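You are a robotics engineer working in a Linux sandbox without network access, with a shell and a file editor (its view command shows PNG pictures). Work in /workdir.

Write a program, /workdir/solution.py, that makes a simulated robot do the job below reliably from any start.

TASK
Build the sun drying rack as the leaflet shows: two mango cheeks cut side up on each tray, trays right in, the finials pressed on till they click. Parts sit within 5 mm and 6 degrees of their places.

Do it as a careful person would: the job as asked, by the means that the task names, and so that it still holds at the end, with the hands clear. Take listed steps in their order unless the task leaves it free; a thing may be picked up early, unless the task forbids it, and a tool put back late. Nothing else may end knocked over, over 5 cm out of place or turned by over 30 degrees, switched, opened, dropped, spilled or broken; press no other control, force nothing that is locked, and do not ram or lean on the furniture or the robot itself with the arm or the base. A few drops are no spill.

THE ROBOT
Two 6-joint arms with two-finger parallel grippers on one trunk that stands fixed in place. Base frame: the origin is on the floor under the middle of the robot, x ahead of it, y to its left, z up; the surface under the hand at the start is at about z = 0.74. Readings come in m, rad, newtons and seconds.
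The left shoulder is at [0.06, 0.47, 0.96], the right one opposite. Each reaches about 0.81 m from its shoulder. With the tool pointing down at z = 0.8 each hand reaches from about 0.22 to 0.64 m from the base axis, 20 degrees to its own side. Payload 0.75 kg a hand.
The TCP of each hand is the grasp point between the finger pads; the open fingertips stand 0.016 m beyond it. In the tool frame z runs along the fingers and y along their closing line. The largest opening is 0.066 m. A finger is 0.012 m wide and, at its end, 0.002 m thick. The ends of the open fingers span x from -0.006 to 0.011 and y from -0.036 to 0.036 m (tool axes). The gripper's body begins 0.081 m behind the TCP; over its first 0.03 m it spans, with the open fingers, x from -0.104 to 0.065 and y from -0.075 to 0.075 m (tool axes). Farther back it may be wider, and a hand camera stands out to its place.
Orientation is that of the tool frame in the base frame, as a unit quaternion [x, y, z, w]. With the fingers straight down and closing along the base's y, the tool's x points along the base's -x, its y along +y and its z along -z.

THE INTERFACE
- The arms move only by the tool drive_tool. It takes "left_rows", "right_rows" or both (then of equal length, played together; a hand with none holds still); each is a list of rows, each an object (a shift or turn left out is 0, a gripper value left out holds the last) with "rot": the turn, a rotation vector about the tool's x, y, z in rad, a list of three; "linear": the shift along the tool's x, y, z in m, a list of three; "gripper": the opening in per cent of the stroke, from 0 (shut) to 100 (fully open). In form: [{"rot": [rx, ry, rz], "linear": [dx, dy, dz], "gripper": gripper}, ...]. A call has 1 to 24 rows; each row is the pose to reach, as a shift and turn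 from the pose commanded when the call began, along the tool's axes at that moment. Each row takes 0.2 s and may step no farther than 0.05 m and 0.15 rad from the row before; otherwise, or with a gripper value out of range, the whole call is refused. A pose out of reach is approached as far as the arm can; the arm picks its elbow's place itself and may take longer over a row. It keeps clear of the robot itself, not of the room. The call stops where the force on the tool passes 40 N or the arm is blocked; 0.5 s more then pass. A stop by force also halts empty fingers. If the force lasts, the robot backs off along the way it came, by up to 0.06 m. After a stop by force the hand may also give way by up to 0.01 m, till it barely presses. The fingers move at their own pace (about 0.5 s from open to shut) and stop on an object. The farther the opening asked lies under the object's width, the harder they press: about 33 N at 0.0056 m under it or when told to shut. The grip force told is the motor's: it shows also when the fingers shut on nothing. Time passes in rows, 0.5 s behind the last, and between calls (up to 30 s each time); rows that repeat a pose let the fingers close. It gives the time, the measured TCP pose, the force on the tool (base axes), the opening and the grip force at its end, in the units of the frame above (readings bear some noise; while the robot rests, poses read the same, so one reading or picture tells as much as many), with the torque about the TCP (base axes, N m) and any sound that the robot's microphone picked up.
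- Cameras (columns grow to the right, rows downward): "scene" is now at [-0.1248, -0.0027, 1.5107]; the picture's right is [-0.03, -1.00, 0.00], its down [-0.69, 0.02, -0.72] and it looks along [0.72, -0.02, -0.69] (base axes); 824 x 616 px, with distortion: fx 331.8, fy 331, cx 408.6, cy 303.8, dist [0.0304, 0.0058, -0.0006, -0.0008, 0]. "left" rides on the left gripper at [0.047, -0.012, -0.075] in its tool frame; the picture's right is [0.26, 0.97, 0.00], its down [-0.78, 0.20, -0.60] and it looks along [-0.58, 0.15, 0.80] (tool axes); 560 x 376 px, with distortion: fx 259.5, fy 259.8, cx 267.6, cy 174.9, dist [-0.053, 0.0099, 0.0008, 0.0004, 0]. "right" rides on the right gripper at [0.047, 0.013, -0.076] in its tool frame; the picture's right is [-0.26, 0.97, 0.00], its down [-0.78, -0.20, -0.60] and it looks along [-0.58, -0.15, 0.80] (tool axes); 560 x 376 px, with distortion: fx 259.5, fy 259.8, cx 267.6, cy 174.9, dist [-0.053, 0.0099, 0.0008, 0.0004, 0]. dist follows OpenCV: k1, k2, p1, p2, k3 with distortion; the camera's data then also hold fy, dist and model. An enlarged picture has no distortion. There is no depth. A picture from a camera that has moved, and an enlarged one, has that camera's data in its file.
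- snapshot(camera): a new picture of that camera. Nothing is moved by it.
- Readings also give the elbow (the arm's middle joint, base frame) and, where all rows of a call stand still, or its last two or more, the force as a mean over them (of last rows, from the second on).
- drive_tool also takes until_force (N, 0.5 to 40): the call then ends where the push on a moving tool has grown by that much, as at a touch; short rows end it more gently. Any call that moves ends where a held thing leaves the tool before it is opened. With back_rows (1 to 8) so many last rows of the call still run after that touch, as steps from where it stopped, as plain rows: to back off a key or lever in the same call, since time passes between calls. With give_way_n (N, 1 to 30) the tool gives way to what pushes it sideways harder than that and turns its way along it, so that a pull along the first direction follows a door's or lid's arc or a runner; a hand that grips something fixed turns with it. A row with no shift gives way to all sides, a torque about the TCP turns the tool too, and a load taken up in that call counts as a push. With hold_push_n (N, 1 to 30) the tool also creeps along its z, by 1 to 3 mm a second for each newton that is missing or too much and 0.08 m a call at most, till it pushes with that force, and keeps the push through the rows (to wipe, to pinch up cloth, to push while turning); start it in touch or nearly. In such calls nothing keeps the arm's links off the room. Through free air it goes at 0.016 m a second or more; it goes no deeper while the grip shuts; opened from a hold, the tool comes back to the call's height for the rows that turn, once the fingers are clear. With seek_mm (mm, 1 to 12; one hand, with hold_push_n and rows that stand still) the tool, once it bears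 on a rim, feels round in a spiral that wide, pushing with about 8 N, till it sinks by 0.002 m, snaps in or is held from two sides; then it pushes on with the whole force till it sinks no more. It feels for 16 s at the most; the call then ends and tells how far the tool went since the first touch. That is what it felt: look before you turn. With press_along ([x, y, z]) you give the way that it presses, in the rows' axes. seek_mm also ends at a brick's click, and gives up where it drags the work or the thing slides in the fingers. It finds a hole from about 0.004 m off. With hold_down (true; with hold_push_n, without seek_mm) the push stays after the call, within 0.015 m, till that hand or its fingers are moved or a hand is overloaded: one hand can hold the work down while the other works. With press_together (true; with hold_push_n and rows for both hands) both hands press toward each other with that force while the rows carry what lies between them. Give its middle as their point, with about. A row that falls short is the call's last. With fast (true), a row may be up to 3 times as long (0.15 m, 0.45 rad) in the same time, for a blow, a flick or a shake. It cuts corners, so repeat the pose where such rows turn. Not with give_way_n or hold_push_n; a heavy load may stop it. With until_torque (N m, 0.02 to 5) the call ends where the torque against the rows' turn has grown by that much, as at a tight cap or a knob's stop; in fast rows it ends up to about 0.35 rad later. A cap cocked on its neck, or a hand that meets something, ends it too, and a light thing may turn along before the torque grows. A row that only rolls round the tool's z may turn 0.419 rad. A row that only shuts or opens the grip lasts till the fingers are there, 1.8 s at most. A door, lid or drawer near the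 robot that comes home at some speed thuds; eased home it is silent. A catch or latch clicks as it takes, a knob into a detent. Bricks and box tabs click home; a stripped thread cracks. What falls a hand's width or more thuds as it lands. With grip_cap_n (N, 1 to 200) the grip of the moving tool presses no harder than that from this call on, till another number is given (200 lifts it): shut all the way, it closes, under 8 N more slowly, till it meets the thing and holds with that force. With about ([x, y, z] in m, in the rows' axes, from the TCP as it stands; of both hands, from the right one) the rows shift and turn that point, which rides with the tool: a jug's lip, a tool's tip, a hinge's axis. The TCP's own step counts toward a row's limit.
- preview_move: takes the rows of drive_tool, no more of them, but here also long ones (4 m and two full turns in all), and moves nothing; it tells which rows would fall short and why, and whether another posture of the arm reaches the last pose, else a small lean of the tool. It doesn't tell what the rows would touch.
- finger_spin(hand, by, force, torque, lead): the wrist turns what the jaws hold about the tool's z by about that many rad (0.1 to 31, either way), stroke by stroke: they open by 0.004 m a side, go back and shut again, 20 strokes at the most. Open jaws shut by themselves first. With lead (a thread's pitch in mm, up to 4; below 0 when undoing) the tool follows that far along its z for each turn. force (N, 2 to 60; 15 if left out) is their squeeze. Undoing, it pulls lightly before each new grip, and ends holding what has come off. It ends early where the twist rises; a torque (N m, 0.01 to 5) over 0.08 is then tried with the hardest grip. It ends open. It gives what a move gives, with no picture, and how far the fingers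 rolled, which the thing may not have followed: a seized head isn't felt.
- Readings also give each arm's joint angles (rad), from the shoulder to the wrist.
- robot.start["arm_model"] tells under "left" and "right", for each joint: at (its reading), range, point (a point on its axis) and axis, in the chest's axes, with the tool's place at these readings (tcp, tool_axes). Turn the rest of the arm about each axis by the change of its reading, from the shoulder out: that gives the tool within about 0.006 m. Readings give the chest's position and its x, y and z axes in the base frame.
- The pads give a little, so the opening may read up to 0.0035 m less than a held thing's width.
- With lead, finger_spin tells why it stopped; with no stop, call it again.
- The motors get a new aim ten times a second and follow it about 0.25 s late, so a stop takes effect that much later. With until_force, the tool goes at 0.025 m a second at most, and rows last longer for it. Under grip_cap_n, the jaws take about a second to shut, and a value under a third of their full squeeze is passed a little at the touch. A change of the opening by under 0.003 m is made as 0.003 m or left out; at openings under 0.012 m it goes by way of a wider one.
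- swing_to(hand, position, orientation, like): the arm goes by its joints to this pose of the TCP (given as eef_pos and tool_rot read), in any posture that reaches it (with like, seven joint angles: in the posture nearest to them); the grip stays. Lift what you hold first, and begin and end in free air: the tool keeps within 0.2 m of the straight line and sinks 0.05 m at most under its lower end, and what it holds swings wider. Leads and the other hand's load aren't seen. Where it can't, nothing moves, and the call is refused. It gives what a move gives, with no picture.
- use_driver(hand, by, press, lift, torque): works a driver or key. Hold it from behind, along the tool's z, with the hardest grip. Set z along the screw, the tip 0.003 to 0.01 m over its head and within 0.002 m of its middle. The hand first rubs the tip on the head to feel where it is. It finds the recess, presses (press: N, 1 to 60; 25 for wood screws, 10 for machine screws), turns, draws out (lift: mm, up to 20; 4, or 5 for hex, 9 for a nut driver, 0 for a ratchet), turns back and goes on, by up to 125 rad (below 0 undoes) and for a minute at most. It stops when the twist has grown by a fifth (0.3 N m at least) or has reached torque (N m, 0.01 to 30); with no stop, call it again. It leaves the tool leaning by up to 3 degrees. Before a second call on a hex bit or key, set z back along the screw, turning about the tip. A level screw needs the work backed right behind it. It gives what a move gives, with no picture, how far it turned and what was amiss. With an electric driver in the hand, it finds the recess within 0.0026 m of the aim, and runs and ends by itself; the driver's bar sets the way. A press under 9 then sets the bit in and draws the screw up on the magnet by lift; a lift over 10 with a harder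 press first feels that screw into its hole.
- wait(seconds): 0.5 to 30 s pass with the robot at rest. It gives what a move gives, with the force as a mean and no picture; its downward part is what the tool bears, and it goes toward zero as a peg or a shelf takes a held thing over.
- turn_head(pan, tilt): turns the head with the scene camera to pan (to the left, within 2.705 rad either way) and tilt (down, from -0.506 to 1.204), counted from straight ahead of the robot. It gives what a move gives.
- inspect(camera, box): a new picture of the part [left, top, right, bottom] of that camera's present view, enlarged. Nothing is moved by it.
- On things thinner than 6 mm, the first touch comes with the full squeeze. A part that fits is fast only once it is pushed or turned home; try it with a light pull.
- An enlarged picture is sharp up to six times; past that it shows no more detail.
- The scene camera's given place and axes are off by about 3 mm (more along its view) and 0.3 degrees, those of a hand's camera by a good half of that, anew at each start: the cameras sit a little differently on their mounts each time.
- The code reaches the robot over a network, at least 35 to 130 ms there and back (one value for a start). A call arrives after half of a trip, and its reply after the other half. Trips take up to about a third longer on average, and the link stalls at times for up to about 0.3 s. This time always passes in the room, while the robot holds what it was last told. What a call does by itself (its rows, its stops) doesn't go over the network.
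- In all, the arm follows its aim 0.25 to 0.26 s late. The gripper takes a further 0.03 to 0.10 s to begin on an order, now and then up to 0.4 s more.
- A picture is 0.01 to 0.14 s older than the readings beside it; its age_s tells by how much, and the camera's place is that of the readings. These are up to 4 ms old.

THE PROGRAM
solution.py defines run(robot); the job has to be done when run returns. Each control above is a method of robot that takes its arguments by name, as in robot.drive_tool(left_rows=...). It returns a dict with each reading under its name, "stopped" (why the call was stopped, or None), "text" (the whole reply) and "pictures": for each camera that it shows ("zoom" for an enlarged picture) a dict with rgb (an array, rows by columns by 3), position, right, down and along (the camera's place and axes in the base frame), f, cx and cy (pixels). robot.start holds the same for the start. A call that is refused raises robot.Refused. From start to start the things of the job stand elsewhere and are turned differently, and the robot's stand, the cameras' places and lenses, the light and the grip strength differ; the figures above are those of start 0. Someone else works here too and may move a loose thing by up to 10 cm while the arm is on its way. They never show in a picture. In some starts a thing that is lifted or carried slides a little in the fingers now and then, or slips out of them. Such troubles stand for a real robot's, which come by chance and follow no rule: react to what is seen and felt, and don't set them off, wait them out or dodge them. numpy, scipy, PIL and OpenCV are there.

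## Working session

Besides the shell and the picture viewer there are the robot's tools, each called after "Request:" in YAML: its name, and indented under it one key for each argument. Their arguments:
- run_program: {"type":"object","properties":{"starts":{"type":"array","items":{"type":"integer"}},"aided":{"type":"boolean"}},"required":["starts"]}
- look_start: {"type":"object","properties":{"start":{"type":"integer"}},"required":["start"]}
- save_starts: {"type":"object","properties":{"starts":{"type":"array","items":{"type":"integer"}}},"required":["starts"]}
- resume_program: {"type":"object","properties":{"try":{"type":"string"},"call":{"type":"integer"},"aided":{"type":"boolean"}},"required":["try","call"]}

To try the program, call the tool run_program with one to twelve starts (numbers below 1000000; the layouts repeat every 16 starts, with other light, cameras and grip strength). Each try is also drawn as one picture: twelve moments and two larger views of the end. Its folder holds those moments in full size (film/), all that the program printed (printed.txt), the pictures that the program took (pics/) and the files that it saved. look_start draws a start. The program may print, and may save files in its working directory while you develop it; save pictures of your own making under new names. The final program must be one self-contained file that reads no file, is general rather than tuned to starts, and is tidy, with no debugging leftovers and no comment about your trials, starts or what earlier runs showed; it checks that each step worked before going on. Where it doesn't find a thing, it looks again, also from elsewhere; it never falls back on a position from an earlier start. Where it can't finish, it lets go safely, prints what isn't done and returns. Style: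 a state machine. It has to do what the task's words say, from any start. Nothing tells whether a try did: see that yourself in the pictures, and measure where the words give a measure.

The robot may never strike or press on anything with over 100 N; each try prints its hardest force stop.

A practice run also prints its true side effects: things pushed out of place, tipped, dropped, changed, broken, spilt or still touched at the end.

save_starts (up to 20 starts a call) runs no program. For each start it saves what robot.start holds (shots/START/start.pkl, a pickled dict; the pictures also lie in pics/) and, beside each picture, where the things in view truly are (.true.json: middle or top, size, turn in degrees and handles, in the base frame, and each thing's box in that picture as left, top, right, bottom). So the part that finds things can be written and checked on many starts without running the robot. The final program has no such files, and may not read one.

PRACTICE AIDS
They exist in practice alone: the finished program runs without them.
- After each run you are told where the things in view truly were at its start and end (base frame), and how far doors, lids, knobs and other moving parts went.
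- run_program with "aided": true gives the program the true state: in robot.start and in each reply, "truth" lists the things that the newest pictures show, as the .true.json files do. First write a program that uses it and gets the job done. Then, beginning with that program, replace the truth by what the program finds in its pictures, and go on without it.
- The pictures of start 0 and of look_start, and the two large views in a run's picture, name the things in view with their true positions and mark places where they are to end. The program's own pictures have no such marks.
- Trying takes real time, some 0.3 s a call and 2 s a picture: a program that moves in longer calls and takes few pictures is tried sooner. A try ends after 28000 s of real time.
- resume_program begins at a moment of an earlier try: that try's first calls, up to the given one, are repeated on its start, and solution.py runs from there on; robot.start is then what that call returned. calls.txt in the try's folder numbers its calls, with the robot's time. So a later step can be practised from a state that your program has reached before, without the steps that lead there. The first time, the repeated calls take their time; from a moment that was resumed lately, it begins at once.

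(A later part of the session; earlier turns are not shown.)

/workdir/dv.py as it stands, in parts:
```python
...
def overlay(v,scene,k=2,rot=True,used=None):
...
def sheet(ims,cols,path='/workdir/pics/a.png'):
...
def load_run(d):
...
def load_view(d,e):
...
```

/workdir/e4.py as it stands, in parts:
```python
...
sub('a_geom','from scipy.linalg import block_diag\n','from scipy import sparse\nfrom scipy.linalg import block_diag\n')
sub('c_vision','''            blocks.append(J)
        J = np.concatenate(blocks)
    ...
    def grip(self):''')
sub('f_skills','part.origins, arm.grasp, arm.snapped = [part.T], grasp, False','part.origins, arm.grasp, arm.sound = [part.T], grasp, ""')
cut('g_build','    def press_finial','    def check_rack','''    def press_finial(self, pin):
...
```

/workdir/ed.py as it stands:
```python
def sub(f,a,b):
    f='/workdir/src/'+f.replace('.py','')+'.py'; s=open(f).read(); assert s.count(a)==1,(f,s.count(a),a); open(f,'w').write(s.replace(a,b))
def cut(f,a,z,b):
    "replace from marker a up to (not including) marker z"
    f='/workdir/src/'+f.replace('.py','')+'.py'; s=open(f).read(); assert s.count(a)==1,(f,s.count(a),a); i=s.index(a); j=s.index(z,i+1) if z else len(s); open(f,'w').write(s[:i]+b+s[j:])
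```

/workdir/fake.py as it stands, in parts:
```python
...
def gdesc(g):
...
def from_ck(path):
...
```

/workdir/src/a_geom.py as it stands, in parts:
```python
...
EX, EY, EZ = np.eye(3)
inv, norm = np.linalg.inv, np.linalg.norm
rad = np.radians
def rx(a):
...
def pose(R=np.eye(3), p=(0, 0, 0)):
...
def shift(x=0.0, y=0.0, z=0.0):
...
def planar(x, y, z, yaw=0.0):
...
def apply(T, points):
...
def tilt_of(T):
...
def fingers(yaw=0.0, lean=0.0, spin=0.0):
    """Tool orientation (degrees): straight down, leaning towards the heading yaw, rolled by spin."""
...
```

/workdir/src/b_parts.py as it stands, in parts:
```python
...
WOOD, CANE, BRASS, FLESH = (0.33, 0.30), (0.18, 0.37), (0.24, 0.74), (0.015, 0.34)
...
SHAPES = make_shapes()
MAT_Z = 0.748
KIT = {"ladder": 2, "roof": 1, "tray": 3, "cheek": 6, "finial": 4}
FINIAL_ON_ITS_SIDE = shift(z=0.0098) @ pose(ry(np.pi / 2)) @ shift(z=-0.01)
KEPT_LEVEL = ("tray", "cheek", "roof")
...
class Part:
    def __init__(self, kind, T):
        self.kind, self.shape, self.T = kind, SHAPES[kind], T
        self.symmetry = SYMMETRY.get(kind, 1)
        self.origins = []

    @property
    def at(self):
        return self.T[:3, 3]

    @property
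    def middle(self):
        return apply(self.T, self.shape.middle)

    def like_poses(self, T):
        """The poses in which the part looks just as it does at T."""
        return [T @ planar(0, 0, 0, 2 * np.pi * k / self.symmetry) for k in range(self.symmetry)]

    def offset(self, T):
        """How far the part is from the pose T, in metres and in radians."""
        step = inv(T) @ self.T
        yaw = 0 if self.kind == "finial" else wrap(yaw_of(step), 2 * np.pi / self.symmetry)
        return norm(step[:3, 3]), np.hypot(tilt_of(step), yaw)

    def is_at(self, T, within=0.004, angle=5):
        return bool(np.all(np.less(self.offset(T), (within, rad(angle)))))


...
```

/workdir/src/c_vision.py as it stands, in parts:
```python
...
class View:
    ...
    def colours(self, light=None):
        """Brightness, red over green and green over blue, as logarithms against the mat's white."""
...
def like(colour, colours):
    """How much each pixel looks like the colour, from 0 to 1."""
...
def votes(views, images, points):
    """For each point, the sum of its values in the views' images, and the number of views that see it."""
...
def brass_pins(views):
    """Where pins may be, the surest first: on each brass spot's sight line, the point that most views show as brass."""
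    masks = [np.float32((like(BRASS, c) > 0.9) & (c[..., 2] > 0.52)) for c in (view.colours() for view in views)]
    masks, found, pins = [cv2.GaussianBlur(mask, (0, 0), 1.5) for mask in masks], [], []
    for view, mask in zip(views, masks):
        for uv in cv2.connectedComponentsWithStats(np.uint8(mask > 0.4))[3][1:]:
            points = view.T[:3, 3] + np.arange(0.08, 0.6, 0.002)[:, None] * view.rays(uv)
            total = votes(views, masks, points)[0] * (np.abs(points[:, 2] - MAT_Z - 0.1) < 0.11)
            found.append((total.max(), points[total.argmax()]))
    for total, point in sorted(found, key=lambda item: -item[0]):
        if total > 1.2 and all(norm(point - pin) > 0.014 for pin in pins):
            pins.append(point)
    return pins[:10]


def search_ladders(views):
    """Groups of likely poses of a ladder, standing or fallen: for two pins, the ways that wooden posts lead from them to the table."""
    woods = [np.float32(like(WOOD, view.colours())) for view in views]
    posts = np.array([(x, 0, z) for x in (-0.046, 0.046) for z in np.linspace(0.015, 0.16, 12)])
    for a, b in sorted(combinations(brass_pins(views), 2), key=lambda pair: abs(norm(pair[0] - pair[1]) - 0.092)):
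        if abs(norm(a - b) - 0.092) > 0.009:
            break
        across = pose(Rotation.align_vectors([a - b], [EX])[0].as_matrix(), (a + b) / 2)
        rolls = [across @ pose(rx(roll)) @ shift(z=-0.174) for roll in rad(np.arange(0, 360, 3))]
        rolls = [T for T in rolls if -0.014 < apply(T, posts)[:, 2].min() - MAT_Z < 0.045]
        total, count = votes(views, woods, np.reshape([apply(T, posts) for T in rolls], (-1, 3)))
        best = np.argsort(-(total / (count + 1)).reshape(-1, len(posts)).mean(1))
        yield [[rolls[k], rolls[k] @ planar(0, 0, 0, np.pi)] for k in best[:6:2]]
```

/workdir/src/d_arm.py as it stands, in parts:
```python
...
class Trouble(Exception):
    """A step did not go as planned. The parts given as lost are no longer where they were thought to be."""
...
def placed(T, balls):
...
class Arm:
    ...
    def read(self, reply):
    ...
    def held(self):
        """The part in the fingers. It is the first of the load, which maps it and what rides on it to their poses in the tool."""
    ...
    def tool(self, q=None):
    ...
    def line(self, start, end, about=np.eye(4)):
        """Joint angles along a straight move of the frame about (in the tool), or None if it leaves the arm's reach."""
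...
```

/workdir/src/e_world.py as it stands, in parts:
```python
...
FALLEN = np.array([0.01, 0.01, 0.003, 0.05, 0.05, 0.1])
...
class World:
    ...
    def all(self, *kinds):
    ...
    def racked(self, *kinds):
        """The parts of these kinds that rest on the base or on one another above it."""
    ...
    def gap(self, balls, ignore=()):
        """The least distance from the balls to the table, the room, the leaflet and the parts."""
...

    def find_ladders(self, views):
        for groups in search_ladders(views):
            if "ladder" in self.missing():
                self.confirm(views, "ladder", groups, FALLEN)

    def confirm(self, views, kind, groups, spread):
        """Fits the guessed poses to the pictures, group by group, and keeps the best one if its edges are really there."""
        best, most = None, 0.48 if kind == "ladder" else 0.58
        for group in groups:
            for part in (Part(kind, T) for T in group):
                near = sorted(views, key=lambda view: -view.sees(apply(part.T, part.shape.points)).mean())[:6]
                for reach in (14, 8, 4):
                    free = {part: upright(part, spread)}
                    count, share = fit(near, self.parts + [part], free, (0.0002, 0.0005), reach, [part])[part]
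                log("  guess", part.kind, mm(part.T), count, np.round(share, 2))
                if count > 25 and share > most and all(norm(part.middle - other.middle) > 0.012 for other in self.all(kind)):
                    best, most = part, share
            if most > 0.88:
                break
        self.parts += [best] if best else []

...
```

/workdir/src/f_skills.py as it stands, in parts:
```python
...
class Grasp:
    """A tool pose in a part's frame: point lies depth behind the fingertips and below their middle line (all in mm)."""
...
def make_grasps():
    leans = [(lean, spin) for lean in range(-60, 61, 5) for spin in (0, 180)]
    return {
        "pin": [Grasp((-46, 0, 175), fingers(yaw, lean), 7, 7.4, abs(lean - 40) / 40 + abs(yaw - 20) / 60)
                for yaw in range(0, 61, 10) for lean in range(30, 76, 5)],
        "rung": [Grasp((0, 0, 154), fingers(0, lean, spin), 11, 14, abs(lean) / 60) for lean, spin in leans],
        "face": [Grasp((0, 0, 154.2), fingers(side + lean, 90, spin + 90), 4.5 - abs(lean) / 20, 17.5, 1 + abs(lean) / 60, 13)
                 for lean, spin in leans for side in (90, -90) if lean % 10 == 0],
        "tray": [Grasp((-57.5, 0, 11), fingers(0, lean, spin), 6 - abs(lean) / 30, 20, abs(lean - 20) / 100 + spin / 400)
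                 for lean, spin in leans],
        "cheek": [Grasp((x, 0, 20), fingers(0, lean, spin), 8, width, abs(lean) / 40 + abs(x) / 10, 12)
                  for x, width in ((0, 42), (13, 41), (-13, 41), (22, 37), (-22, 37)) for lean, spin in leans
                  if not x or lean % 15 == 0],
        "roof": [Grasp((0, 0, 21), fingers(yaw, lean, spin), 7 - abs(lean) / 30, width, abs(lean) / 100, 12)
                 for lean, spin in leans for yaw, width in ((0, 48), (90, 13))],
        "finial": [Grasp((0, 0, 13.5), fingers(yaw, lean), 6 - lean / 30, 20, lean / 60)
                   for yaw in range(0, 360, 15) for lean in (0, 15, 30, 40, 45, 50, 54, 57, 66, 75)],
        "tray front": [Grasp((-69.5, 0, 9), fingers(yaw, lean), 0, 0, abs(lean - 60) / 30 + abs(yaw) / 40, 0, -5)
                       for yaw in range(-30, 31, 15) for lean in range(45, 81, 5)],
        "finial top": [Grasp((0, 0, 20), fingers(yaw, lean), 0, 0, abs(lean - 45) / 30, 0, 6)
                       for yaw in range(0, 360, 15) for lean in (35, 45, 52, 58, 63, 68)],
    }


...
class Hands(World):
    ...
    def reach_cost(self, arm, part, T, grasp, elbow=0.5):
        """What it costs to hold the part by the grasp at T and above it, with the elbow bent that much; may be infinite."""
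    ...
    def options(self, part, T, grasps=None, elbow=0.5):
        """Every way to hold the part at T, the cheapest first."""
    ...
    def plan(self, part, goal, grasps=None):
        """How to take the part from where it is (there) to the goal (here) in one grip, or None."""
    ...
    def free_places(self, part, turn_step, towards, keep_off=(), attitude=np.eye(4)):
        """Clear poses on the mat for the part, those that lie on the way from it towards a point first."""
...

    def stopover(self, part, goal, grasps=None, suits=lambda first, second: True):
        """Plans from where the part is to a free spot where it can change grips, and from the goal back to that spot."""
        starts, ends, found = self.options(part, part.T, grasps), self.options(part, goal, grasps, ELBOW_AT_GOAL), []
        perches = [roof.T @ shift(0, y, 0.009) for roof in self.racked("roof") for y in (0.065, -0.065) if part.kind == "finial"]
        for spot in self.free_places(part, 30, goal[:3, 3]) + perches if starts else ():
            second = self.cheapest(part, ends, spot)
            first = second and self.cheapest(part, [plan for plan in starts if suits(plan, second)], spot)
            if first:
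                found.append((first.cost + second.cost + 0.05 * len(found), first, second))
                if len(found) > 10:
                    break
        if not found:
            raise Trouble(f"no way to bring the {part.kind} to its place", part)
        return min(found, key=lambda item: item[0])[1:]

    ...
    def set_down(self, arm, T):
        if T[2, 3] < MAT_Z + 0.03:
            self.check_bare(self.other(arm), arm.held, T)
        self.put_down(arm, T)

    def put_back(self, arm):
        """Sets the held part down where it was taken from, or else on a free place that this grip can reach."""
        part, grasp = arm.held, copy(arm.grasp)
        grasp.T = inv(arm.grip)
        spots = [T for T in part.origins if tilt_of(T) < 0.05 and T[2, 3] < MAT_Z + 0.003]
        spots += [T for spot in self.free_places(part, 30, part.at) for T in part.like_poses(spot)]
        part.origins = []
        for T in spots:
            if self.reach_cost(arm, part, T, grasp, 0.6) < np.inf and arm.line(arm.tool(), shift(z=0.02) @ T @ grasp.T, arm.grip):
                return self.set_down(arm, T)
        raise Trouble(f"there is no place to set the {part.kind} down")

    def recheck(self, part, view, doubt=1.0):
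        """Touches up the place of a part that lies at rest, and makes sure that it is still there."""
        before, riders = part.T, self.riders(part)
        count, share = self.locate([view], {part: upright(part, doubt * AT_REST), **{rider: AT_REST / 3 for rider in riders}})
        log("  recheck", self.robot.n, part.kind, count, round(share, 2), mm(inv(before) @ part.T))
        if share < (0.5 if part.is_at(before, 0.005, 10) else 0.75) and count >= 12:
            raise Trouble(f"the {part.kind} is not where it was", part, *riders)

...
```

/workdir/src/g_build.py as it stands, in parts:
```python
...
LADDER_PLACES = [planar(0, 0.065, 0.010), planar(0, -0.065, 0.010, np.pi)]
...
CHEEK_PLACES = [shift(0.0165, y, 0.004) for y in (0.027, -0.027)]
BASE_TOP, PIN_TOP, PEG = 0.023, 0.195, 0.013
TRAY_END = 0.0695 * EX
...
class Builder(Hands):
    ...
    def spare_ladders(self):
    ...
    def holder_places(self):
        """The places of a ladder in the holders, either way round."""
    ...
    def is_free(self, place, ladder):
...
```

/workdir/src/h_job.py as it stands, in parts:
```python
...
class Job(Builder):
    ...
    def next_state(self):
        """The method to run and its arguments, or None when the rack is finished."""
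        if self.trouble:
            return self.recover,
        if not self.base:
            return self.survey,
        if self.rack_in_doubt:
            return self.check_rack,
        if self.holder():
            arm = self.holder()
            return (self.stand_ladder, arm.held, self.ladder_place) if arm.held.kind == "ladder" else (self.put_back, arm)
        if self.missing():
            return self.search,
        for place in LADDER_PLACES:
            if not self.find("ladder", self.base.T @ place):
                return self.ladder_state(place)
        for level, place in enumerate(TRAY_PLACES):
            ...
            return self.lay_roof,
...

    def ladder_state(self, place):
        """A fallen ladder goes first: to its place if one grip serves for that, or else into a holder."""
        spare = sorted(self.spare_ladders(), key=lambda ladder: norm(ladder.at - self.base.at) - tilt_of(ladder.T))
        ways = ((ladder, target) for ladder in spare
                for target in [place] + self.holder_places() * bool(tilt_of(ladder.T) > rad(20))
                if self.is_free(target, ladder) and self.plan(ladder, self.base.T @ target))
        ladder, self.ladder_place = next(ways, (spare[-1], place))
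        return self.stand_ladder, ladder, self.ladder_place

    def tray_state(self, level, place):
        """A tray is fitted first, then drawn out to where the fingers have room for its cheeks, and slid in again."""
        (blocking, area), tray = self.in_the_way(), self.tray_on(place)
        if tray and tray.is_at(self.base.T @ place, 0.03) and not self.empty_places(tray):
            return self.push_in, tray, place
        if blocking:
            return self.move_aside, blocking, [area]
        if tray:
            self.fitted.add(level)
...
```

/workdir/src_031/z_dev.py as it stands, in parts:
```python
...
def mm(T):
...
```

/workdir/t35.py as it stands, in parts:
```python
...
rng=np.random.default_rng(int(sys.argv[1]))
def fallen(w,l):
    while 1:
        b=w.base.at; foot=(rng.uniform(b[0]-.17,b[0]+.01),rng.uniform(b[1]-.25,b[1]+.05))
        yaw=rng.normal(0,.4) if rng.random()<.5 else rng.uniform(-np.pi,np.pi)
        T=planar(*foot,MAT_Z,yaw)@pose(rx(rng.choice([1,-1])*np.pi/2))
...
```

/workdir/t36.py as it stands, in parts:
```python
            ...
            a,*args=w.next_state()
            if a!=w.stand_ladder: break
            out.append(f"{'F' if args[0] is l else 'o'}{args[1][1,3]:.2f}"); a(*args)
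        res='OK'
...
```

```bash
cd /workdir && for s in 62 65; do echo "-- $s"; awk '/INJECT/{f=1} f' runs/032_start$s/log.txt | grep -v "fits\|checkpoint.*recover" | head -24 | cut -c1-170; done; python3 - <<'E'
from dv import *
ims=[]
for d in ('032_start62','032_start65','032_start63'):
    V,C=load_run(d); ck=[int(f.split('ck_')[1][:4]) for f in sorted(glob.glob(f'runs/{d}/ck_*stand_ladder*'))][1]
    es=[e for e in V if e['n']>ck][:4]
    for e in [es[0],es[1],es[2],es[3]]:
        v=load_view(d,e); im=overlay(v,v.scene,0.9,used=[p for p in v.scene if p.kind=='ladder']); cv2.putText(im,d[-2:]+':'+str(e['n']),(5,20),0,.7,(255,255,0),2); ims.append(im)
sheet(ims,4)
E
```

```text
-- 62
INJECT 63 ladder 1 [523.4 -166.0 774.7 | -0.4 0.4 -1.8]
TROUBLE 65 the ladder slipped (injected)
   rss 316
== checkpoint 67 check_rack t 135.7 263
  rack 77 [-0.6 0.5 0.0 | 0.0 -0.0 -0.1] []
== checkpoint 77 search t 155.5 287
  guess ladder [522.5 -279.8 750.4 | -0.1 0.3 178.4] 853 0.71
  guess ladder [522.4 -279.6 750.4 | -0.2 -0.0 -1.6] 992 0.81
  guess ladder [522.5 -279.7 750.4 | -0.1 0.3 178.4] 854 0.71
  guess ladder [522.4 -279.6 750.5 | -0.2 -0.0 -1.7] 992 0.8
  guess ladder [522.4 -279.6 750.6 | -0.1 0.3 178.3] 855 0.71
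  guess ladder [522.4 -279.5 750.6 | -0.2 -0.0 -1.7] 992 0.8
  guess ladder [522.3 -279.5 750.6 | -0.2 -0.0 -1.7] 990 0.8
  guess ladder [518.7 -167.0 774.7 | 0.6 -0.6 -5.2] 947 0.14
  guess ladder [519.9 -218.8 748.5 | -0.7 0.4 -3.1] 908 0.17
  guess ladder [522.5 -279.9 749.7 | 0.4 0.4 178.3] 614 0.56
  guess ladder [523.6 -279.5 748.8 | -0.2 0.1 -1.7] 706 0.79
  guess ladder [523.3 -279.8 748.6 | 0.5 0.4 178.2] 545 0.55
  guess ladder [523.4 -279.6 748.6 | -0.2 0.3 -1.7] 606 0.8
  guess ladder [523.4 -279.8 748.3 | 0.7 0.4 178.2] 481 0.48
  guess ladder [523.6 -279.6 748.4 | -0.2 0.3 -1.7] 599 0.8
  guess ladder [533.4 -147.3 738.6 | -2.2 -108.9 -141.3] 611 0.54
  guess ladder [531.0 -146.8 746.1 | -78.7 2.1 -0.2] 681 0.52
  guess ladder [543.5 -151.0 757.9 | 3.8 -117.2 -134.8] 912 0.42
-- 65
INJECT 62 ladder 1 [526.1 -71.9 776.7 | -0.3 0.4 -0.1]
TROUBLE 64 the ladder slipped (injected)
   rss 317
== checkpoint 66 check_rack t 138.4 268
  rack 76 [-0.9 0.8 0.0 | 0.0 -0.0 -0.0] []
== checkpoint 76 search t 159.3 293
  guess ladder [530.0 -219.3 750.9 | -0.1 0.4 179.9] 853 0.61
  guess ladder [529.9 -218.5 750.8 | 0.0 -0.0 -0.1] 901 0.71
  guess ladder [530.0 -219.3 751.1 | -0.1 0.3 180.0] 853 0.61
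  guess ladder [529.9 -218.5 750.9 | 0.0 -0.1 -0.0] 901 0.71
  guess ladder [531.2 -229.1 751.5 | -0.6 5.6 179.7] 895 0.44
  guess ladder [529.9 -218.6 750.9 | 0.0 -0.1 -0.0] 901 0.71
  guess ladder [529.9 -218.6 751.0 | 0.0 -0.1 -0.0] 901 0.71
  guess ladder [526.7 -63.5 774.3 | 2.2 -2.0 1.6] 782 0.11
  guess ladder [525.9 -175.8 753.1 | -9.4 0.5 0.4] 863 0.11
  guess ladder [530.3 -38.2 777.6 | 8.9 122.7 123.3] 1409 0.7
  guess ladder [529.7 -38.1 778.1 | -89.6 6.7 -6.6] 1612 0.78
  guess ladder [530.2 -38.4 777.7 | 8.9 122.7 123.3] 1409 0.71
  guess ladder [529.9 -38.2 778.0 | -89.6 6.6 -6.5] 1595 0.79
  guess ladder [529.9 -38.4 777.8 | 9.0 122.7 123.2] 1415 0.7
  guess ladder [529.6 -38.2 778.2 | -89.7 6.7 -6.6] 1613 0.79
== checkpoint 138 stand_ladder t 254.5 405
pick ladder right grasp [-50.0 -1.5 183.2 | -24.4 138.2 8.9]
  recheck 140 ladder 89 0.77 [-0.2 -0.3 0.0 | -0.0 -0.0 -0.0]
```

View /workdir/pics/a.png

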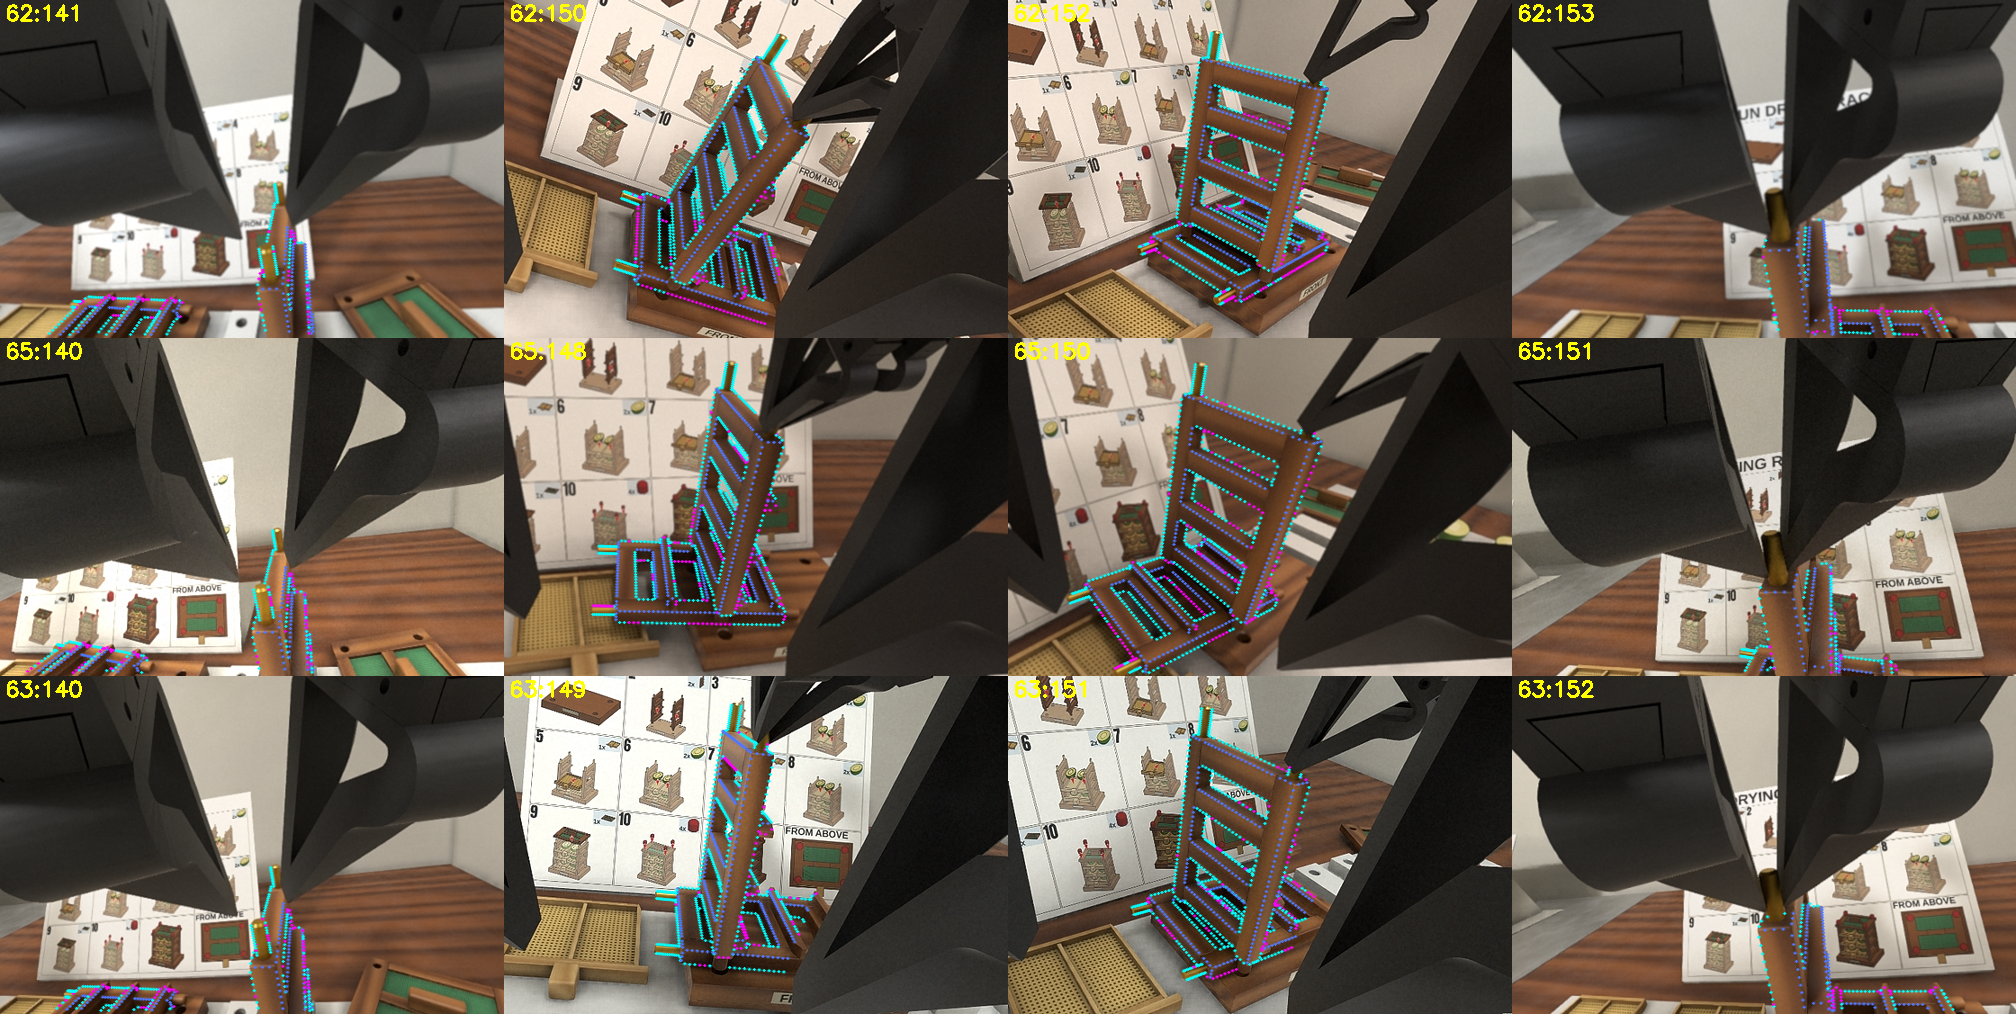

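```bash
cd /workdir && cat > t37.py <<'E'
exec(open('fake.py').read())
for d in sys.argv[1:]:
    w=from_ck(sorted(glob.glob(f'runs/{d}/ck_*stand_ladder*'))[1])
    l=max(w.all('ladder'),key=lambda l:tilt_of(l.T)); o=[p for p in w.all('ladder') if p is not l][0]
    print(d,'base',w.base.at,'top',apply(l.T,.154*EZ),mm(inv(w.base.T)@l.T),'free',w.is_free(LADDER_PLACES[0],l),w.is_free(LADDER_PLACES[0],o))
    ops=w.options(l,l.T); print(' starts',[(p.arm.hand,gdesc(p.grasp),round(p.cost,1)) for p in ops[:6]],len(ops))
    for P in LADDER_PLACES+w.holder_places():
        p=w.plan(l,w.base.T@P); print('  ',mm(P),p and (p.arm.hand,gdesc(p.grasp),round(p.cost,1)))
    print(w.next_state()[1] is l)
E
python3 t37.py 032_start62 032_start63 032_start65 | sed 's/np.float64//g' | cut -c1-420
```

```text
032_start62 base [ 0.524 -0.08   0.748] top [0.536 0.002 0.778] [  7.4 -72.1  30.  -89.8   0.5  -0.7] free True False
 starts [('left', 'az50 lean45 x[-0.5 -0.5 -0.7]', (0.7)), ('left', 'az50 lean50 x[-0.4 -0.5 -0.8]', (0.9)), ('left', 'az60 lean45 x[-0.4 -0.6 -0.7]', (0.9)), ('left', 'az60 lean50 x[-0.3 -0.6 -0.8]', (1.0)), ('left', 'az40 lean70 x[-0.3 -0.2 -0.9]', (1.1)), ('left', 'az40 lean65 x[-0.3 -0.3 -0.9]', (1.1))] 21
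   [ 0. 65. 10.  0.  0.  0.] None
   [  0. -65.  10.   0.   0. 180.] None
   [   4.7 -199.8    2.     0.    -0.  -179.9] None
   [   4.6 -134.9    2.     0.    -0.  -179.9] None
   [   4.7 -199.8    2.    -0.    -0.     0.1] None
   [   4.6 -134.9    2.    -0.    -0.     0.1] None
False
032_start63 base [ 0.521 -0.07   0.748] top [0.531 0.016 0.779] [  8.1 -67.7  30.4 -89.9   0.5  -0.7] free True False
 starts [('left', 'az60 lean45 x[-0.4 -0.6 -0.7]', (0.8)), ('left', 'az50 lean45 x[-0.5 -0.5 -0.7]', (0.8)), ('left', 'az40 lean60 x[-0.4 -0.3 -0.9]', (1.0)), ('left', 'az40 lean65 x[-0.3 -0.3 -0.9]', (1.1)), ('left', 'az30 lean65 x[-0.4 -0.2 -0.9]', (1.1)), ('left', 'az50 lean50 x[-0.4 -0.5 -0.8]', (1.1))] 27
   [ 0. 65. 10.  0.  0.  0.] None
   [  0. -65.  10.   0.   0. 180.] None
   [   4.6 -200.3    2.     0.    -0.  -179.9] None
   [   4.6 -135.1    2.     0.    -0.  -179.8] None
   [   4.6 -200.3    2.    -0.    -0.     0.1] None
   [   4.6 -135.1    2.    -0.    -0.     0.2] None
False
032_start65 base [ 0.526 -0.018  0.748] top [0.552 0.114 0.778] [  3.9 -20.   30.  -89.7   6.4  -6.4] free True False
 starts [('left', 'az40 lean45 x[-0.5 -0.5 -0.7]', (0.5)), ('left', 'az50 lean45 x[-0.5 -0.5 -0.7]', 0.6), ('left', 'az40 lean50 x[-0.5 -0.4 -0.8]', (0.6)), ('left', 'az50 lean50 x[-0.4 -0.5 -0.8]', 0.8), ('left', 'az60 lean45 x[-0.4 -0.6 -0.7]', 0.8), ('left', 'az40 lean55 x[-0.4 -0.4 -0.8]', (0.8))] 31
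   [ 0. 65. 10.  0.  0.  0.] None
   [  0. -65.  10.   0.   0. 180.] None
   [   4.8 -200.5    2.     0.    -0.  -179.9] None
   [   4.8 -135.4    2.     0.    -0.  -179.9] None
   [   4.8 -200.5    2.    -0.    -0.     0.1] None
   [   4.8 -135.4    2.    -0.    -0.     0.1] None
False
```

```bash
cd /workdir && awk '/INJECT/{f=1} f' runs/032_start68/log.txt | grep -v "fits\|checkpoint.*recover\|guess" | head -24 | cut -c1-190; for s in 64 66 67 69; do echo "-- $s"; awk '/INJECT/{f=1} f' runs/032_start$s/log.txt | grep -E "checkpoint.*(search|stand)|recheck|closed|measure|confirm" | head -7 | cut -c1-120; done
```

```text
INJECT 92 ladder 1 [522.1 -244.2 775.9 | 0.3 0.1 29.0]
TROUBLE 94 the ladder slipped (injected)
   rss 317
== checkpoint 100 check_rack t 186.5 362
  rack 110 [-0.9 0.2 0.0 | 0.0 -0.0 -0.2] [('ladder', 1054, 0.8, '[-0.0 65.3 9.9 | -0.1 0.1 0.4]')]
== checkpoint 110 search t 205.2 379
== checkpoint 172 stand_ladder t 293.3 498
pick ladder right grasp [-48.5 -4.3 182.8 | -69.2 119.8 28.7]
  recheck 174 ladder 125 0.71 [0.0 -0.0 0.9 | 0.0 0.1 0.0]
  at grasp [-0.1 -1.8 0.1 | 0.4 -0.1 0.2]
  closed 0.0071 30.5 [-0.4 -1.3 0.6 | 0.3 -0.0 0.2]
  measure 185 614 0.3 moved [15.2 20.6 4.2 | 4.8 -6.2 3.9] bias [-1.7 -0.8 -1.2 | 0.2 -0.1 -0.2] base [-0.9 0.5 0.0 | 0.0 -0.0 -0.1]
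TROUBLE 185 the ladder is not seen in the fingers
   rss 317
== checkpoint 186 check_rack t 333.1 573
  rack 191 [-2.2 0.2 0.0 | 0.0 -0.0 -0.5] [('ladder', 528, 0.78, '[0.1 65.2 10.0 | 0.2 0.0 0.4]')]
== checkpoint 191 stand_ladder t 343.0 588
  measure 197 620 0.77 moved [2.3 15.6 -0.0 | 5.3 -0.2 1.2] bias [0.5 0.0 -0.1 | -0.2 -0.1 0.0] base [-1.0 0.4 0.0 | 0.0 -0.0 -0.0]
  measure 202 347 0.75 moved [-1.1 -0.9 -0.6 | -0.0 0.2 -0.1] bias [-0.7 -0.1 -0.1 | -0.2 -0.1 0.0]
  align [-0.7 -0.8 -1.1 | 0.0 0.4 -0.4] ['[0.1 65.2 10.0 | -0.0 0.0 0.4]']
  measure 205 360 0.81 moved [-0.1 0.3 -0.2 | 0.1 0.0 0.1] bias [-0.4 -0.0 -0.1 | -0.0 -0.1 0.0]
  entered [-0.6 -0.8 -7.1 | 0.1 0.2 -0.2] [0.6, -0.1, 3.8]
  confirm 210 ladder 397 0.85 [-0.6 -0.8 0.4 | -0.0 -0.0 -0.2]
== checkpoint 210 stand_ladder t 363.1 635
-- 64
== checkpoint 104 search t 210.7 375
== checkpoint 166 stand_ladder t 298.0 487
  recheck 169 ladder 174 0.91 [-0.2 -0.0 0.2 | 0.0 -0.3 0.0]
  closed 0.0173 29.4 [0.1 -0.8 -0.9 | 0.2 -0.1 -0.0]
  measure 182 492 0.79 moved [0.9 0.9 -0.4 | -0.0 -0.1 0.1] bias [-0.6 -0.0 0.3 | 0.2 -0.1 -0.1] base [-0.8 0.5 0.0 | 0.
  measure 185 338 0.74 moved [-0.4 0.6 -0.0 | 0.1 0.1 0.2] bias [-0.3 -0.0 0.6 | 0.1 -0.2 0.1]
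  measure 188 340 0.77 moved [1.3 1.5 0.0 | 0.4 -0.3 -0.1] bias [-0.6 0.0 0.7 | 0.1 -0.3 0.0]
-- 66
== checkpoint 111 search t 195.1 361
== checkpoint 121 stand_ladder t 214.1 380
  recheck 123 ladder 139 0.78 [0.4 -0.0 -0.2 | 0.0 -0.1 0.0]
  closed 0.0173 32.8 [-1.3 1.1 -0.1 | -0.2 -0.2 0.0]
  measure 134 525 0.79 moved [2.0 -1.9 0.1 | 0.3 -0.4 -0.3] bias [0.3 -0.4 1.7 | 0.4 0.0 0.5] base [-1.7 0.7 0.0 | 0.0 -
  measure 139 309 0.85 moved [-1.2 -0.3 -0.5 | -0.2 0.2 0.3] bias [-0.3 0.3 0.9 | -0.1 -0.1 0.2]
  measure 142 306 0.87 moved [-0.3 -0.2 -0.3 | -0.1 0.0 -0.0] bias [-0.5 0.4 0.7 | -0.1 -0.0 0.1]
-- 67
== checkpoint 107 search t 208.8 368
== checkpoint 169 stand_ladder t 296.9 464
  recheck 171 ladder 176 0.95 [-0.4 -0.0 0.1 | 0.0 -0.1 -0.0]
  closed 0.0173 27.4 [0.7 -0.7 0.2 | 0.2 -0.4 0.1]
  measure 183 178 0.88 moved [-1.6 -0.4 -0.3 | 0.4 0.2 0.3] bias [-1.3 -0.1 -0.0 | -0.0 -0.1 0.1] base [-1.3 0.2 0.0 | 0
  measure 188 126 0.81 moved [-0.1 0.1 0.0 | -0.0 0.1 -0.0] bias [-0.9 -0.1 -0.1 | 0.0 -0.1 0.0]
  measure 191 140 0.88 moved [1.1 0.1 -0.1 | -0.0 -0.2 -0.2] bias [-0.4 -0.1 0.2 | -0.1 0.1 0.1]
-- 69
== checkpoint 74 search t 160.3 294
== checkpoint 84 stand_ladder t 178.0 320
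  recheck 86 ladder 72 0.87 [0.5 -0.1 -0.0 | -0.0 -0.0 -0.1]
  closed 0.0071 32.5 [-0.5 0.8 0.3 | 0.1 0.0 -0.0]
  measure 96 600 0.87 moved [0.1 2.8 -0.6 | 0.8 0.1 0.0] bias [-0.8 -0.7 1.5 | 0.2 0.1 -0.2] base [-1.8 -0.1 0.0 | 0.0 -
  measure 102 301 0.89 moved [-0.2 0.9 -0.1 | 0.2 0.1 0.1] bias [-0.6 -0.7 0.8 | 0.2 -0.0 -0.2]
  measure 105 298 0.88 moved [0.5 0.3 -0.0 | 0.1 -0.2 0.2] bias [-0.6 -0.6 0.5 | 0.1 0.0 -0.1]
```

```bash
cd /workdir && cat > e5.py <<'E'
from ed import *
cut('c_vision','def search_ladders(',None,'''def ladder_poses(views, a, b):
    """Groups of likely poses of a ladder with its pins at a and b: those whose posts reach the table and look most like wood."""
    posts = np.array([(x, 0, z) for x in (-0.046, 0.046) for z in np.linspace(0.015, 0.16, 12)])
    across = pose(Rotation.align_vectors([a - b], [EX])[0].as_matrix(), (a + b) / 2)
    rolls = [across @ pose(rx(roll)) @ shift(z=-LADDER_PINS[0, 2]) for roll in rad(np.arange(0, 360, 5))]
    rolls = [T for T in rolls if -0.016 < apply(T, posts)[:, 2].min() - MAT_Z < 0.045]
    woods = [like(WOOD, view.colours()) for view in views]
    total, count = votes(views, woods, np.reshape([apply(T, posts) for T in rolls], (-1, 3)))
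    best = np.argsort(-(total / (count + 1)).reshape(-1, len(posts)).mean(1))
    return [[rolls[k], rolls[k] @ planar(0, 0, 0, np.pi)] for k in best[:7]]
''')
sub('b_parts','FINIAL_ON_ITS_SIDE = ','LADDER_PINS = np.array([(x, 0, 0.174) for x in (-0.046, 0.046)])\nFINIAL_ON_ITS_SIDE = ')
cut('e_world','    def find_ladders(','    def confirm(','''    def find_ladders(self, views):
        """Finds ladders, standing or fallen, by pairs of brass pins that are as far apart as theirs."""
        for misfit, a, b in sorted((abs(norm(np.subtract(a, b)) - 0.092), a, b) for a, b in combinations(brass_pins(views), 2)):
            known = [pin for ladder in self.all("ladder") for pin in apply(ladder.T, LADDER_PINS)]
            if misfit < 0.009 and len(known) < 4 and not all(any(norm(pin - p) < 0.014 for pin in known) for p in (a, b)):
                self.confirm(views, "ladder", ladder_poses(views, np.array(a), np.array(b)), FALLEN)

''')
sub('c_vision','    return pins[:10]\n','    return [tuple(pin) for pin in pins[:10]]\n')
sub('e_world','''        best, most = None, 0.48 if kind == "ladder" else 0.58
''','''        best, (most, sure) = None, (0.54, 0.7) if kind == "ladder" else (0.58, 0.88)
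''')
sub('e_world','if most > 0.88:','if most > sure:')
sub('f_skills','''        perches = [roof.T @ shift(0, y, 0.009) for roof in self.racked("roof") for y in (0.065, -0.065) if part.kind == "finial"]
        for spot in self.free_places(part, 30, goal[:3, 3]) + perches if starts else ():
''','''        for spot in self.spots_for(part, goal[:3, 3]) if starts else ():
''')
sub('f_skills','''    def stopover(self''','''    def spots_for(self, part, towards):
        """Where the part may be set down for a while: on the mat, a finial also on the roof, and a fallen ladder on the base."""
        if part.kind == "ladder" and part.fallen:
            spots = [self.base.T @ planar(x, y, BASE_TOP, rad(yaw)) @ attitude for x in (-0.03, -0.01)
                     for y in (-0.05, -0.02, 0.02) for yaw in range(0, 360, 30) for attitude in LADDER_LAID_FLAT]
            return [T for T in spots if self.gap(placed(T, part.shape.balls), (part, self.base)) > 0.008]
        if part.kind == "finial" and tilt_of(part.T) > rad(135):
            return self.free_places(part, 45, towards, attitude=FINIAL_ON_ITS_SIDE)
        perches = [roof.T @ shift(0, y, 0.009) for roof in self.racked("roof") for y in (0.065, -0.065) if part.kind == "finial"]
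        return self.free_places(part, 30, towards) + perches

    def stopover(self''')
sub('b_parts','FINIAL_ON_ITS_SIDE = ','LADDER_LAID_FLAT = [shift(z=z) @ pose(rx(rad(turn))) @ shift(z=-0.093) for z, turn in ((0.007, -90), (0.017, 90))]\nFINIAL_ON_ITS_SIDE = ')
sub('b_parts','MAT_Z = 0.748','MAT_Z, BASE_TOP = 0.748, 0.023')
sub('g_build','BASE_TOP, PIN_TOP, PEG = 0.023, 0.195, 0.013','PIN_TOP, PEG = 0.195, 0.013')
sub('b_parts','''    def like_poses(''','''    @property
    def fallen(self):
        return bool(tilt_of(self.T) > rad(20))

    def like_poses(''')
sub('f_skills','if T[2, 3] < MAT_Z + 0.03:','if T[2, 3] < MAT_Z + 0.015:')
cut('h_job','    def ladder_state(','    def tray_state(','''    def ladder_state(self, place):
        """A fallen ladder goes first: to its place or into a holder, after being laid on the base if no one grip serves."""
        spare = sorted(self.spare_ladders(), key=lambda ladder: norm(ladder.at - self.base.at) - tilt_of(ladder.T))
        ways = [(ladder, target) for ladder in spare for target in [place] + self.holder_places() * ladder.fallen
                if self.is_free(target, ladder)]
        for ladder, self.ladder_place in ways:
            if self.plan(ladder, self.base.T @ self.ladder_place):
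                return self.stand_ladder, ladder, self.ladder_place
        for ladder, self.ladder_place in ways:
            if not ladder.fallen:
                return self.stand_ladder, ladder, self.ladder_place
            with suppress(Trouble):
                plan, self.ladder_place = self.stopover(ladder, self.base.T @ self.ladder_place)[0], None
                return self.move, ladder, plan
        raise Trouble("no way to bring a ladder to its place", *spare)

''')
sub('h_job','''            return (self.stand_ladder, arm.held, self.ladder_place) if arm.held.kind == "ladder" else (self.put_back, arm)
''','''            carries_on = arm.held.kind == "ladder" and self.ladder_place is not None
            return (self.stand_ladder, arm.held, self.ladder_place) if carries_on else (self.put_back, arm)
''')
cut('f_skills','    def put_back(','    def recheck(','''    def put_back(self, arm):
        """Sets the held part down where it was taken from, or else on a free spot that this grip can reach."""
        part, grasp = arm.held, copy(arm.grasp)
        grasp.T = inv(arm.grip)
        spots = [T for T in part.origins if tilt_of(T) < 0.05 and T[2, 3] < MAT_Z + 0.003]
        spots += [T for spot in self.spots_for(part, part.at) for T in part.like_poses(spot)]
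        part.origins = []
        for T in spots:
            if self.reach_cost(arm, part, T, grasp, 0.6) < np.inf and (
                    part.kind not in KEPT_LEVEL or arm.line(arm.tool(), shift(z=0.02) @ T @ grasp.T, arm.grip)):
                return self.set_down(arm, T)
        raise Trouble(f"there is no place to set the {part.kind} down")

''')
sub('f_skills','''                   for yaw in range(0, 360, 15) for lean in (0, 15, 30, 40, 45, 50, 54, 57, 66, 75)],
''','''                   for yaw in range(0, 360, 15) for lean in (0, 15, 30, 40, 45, 50, 54, 57, 66, 75)]
        + [Grasp((0, 0, 7.5), fingers(yaw, lean, spin), 4.5, 20, 1) for yaw in range(0, 360, 15)
           for lean in (125, 135, 145) for spin in (0, 180)],
''')
E
python3 e5.py; python3 t37.py 032_start62 032_start63 032_start65 | grep -E "^(True|False|Trace|.*Error)"; sed -i 's/if a!=w.stand_ladder: break/if a not in (w.stand_ladder,w.move): break/; s/{args\[1\]\[1,3\]:.2f}/{args[1][1,3] if a!=w.move else 9:.2f}/' t36.py; python3 - <<'E'
s=open('/workdir/t35.py').read()
s=s.replace("foot=(rng.uniform(b[0]-.17,b[0]+.01),rng.uniform(b[1]-.25,b[1]+.05))","foot=(rng.uniform(b[0]-.06 if rng.random()<.6 else b[0]-.17,b[0]+.02),rng.uniform(b[1]-.22,b[1]+.03))").replace("if rng.random()<.5 else rng.uniform(-np.pi","if rng.random()<.7 else rng.uniform(-np.pi").replace("normal(0,.4)","normal(0,.25)")
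open('/workdir/t35.py','w').write(s)
E
export OMP_NUM_THREADS=1; python3 t36.py 1 30 > o1.txt 2>&1 & python3 t36.py 2 30 > o2.txt 2>&1; wait; cat o1.txt o2.txt | grep -c OK;  cat o1.txt o2.txt | grep -v OK;  cat o1.txt o2.txt | grep -c F9
```

```text
True
True
True
56
7 0 top [-0.16  0.17  0.02] head 96 up ['o0.07'] FAIL no way to bring a ladder to its place 6
14 1 top [ 0.04 -0.3   0.02] head -76 down [] FAIL no way to bring a ladder to its place 1
6 1 top [-0.02 -0.02  0.03] head 78 up [] FAIL no way to bring a ladder to its place 1
1 0 top [-0.11 -0.    0.03] head 117 up ['F0.07', 'o-0.07'] FAIL the right arm can't reach 1
7
```

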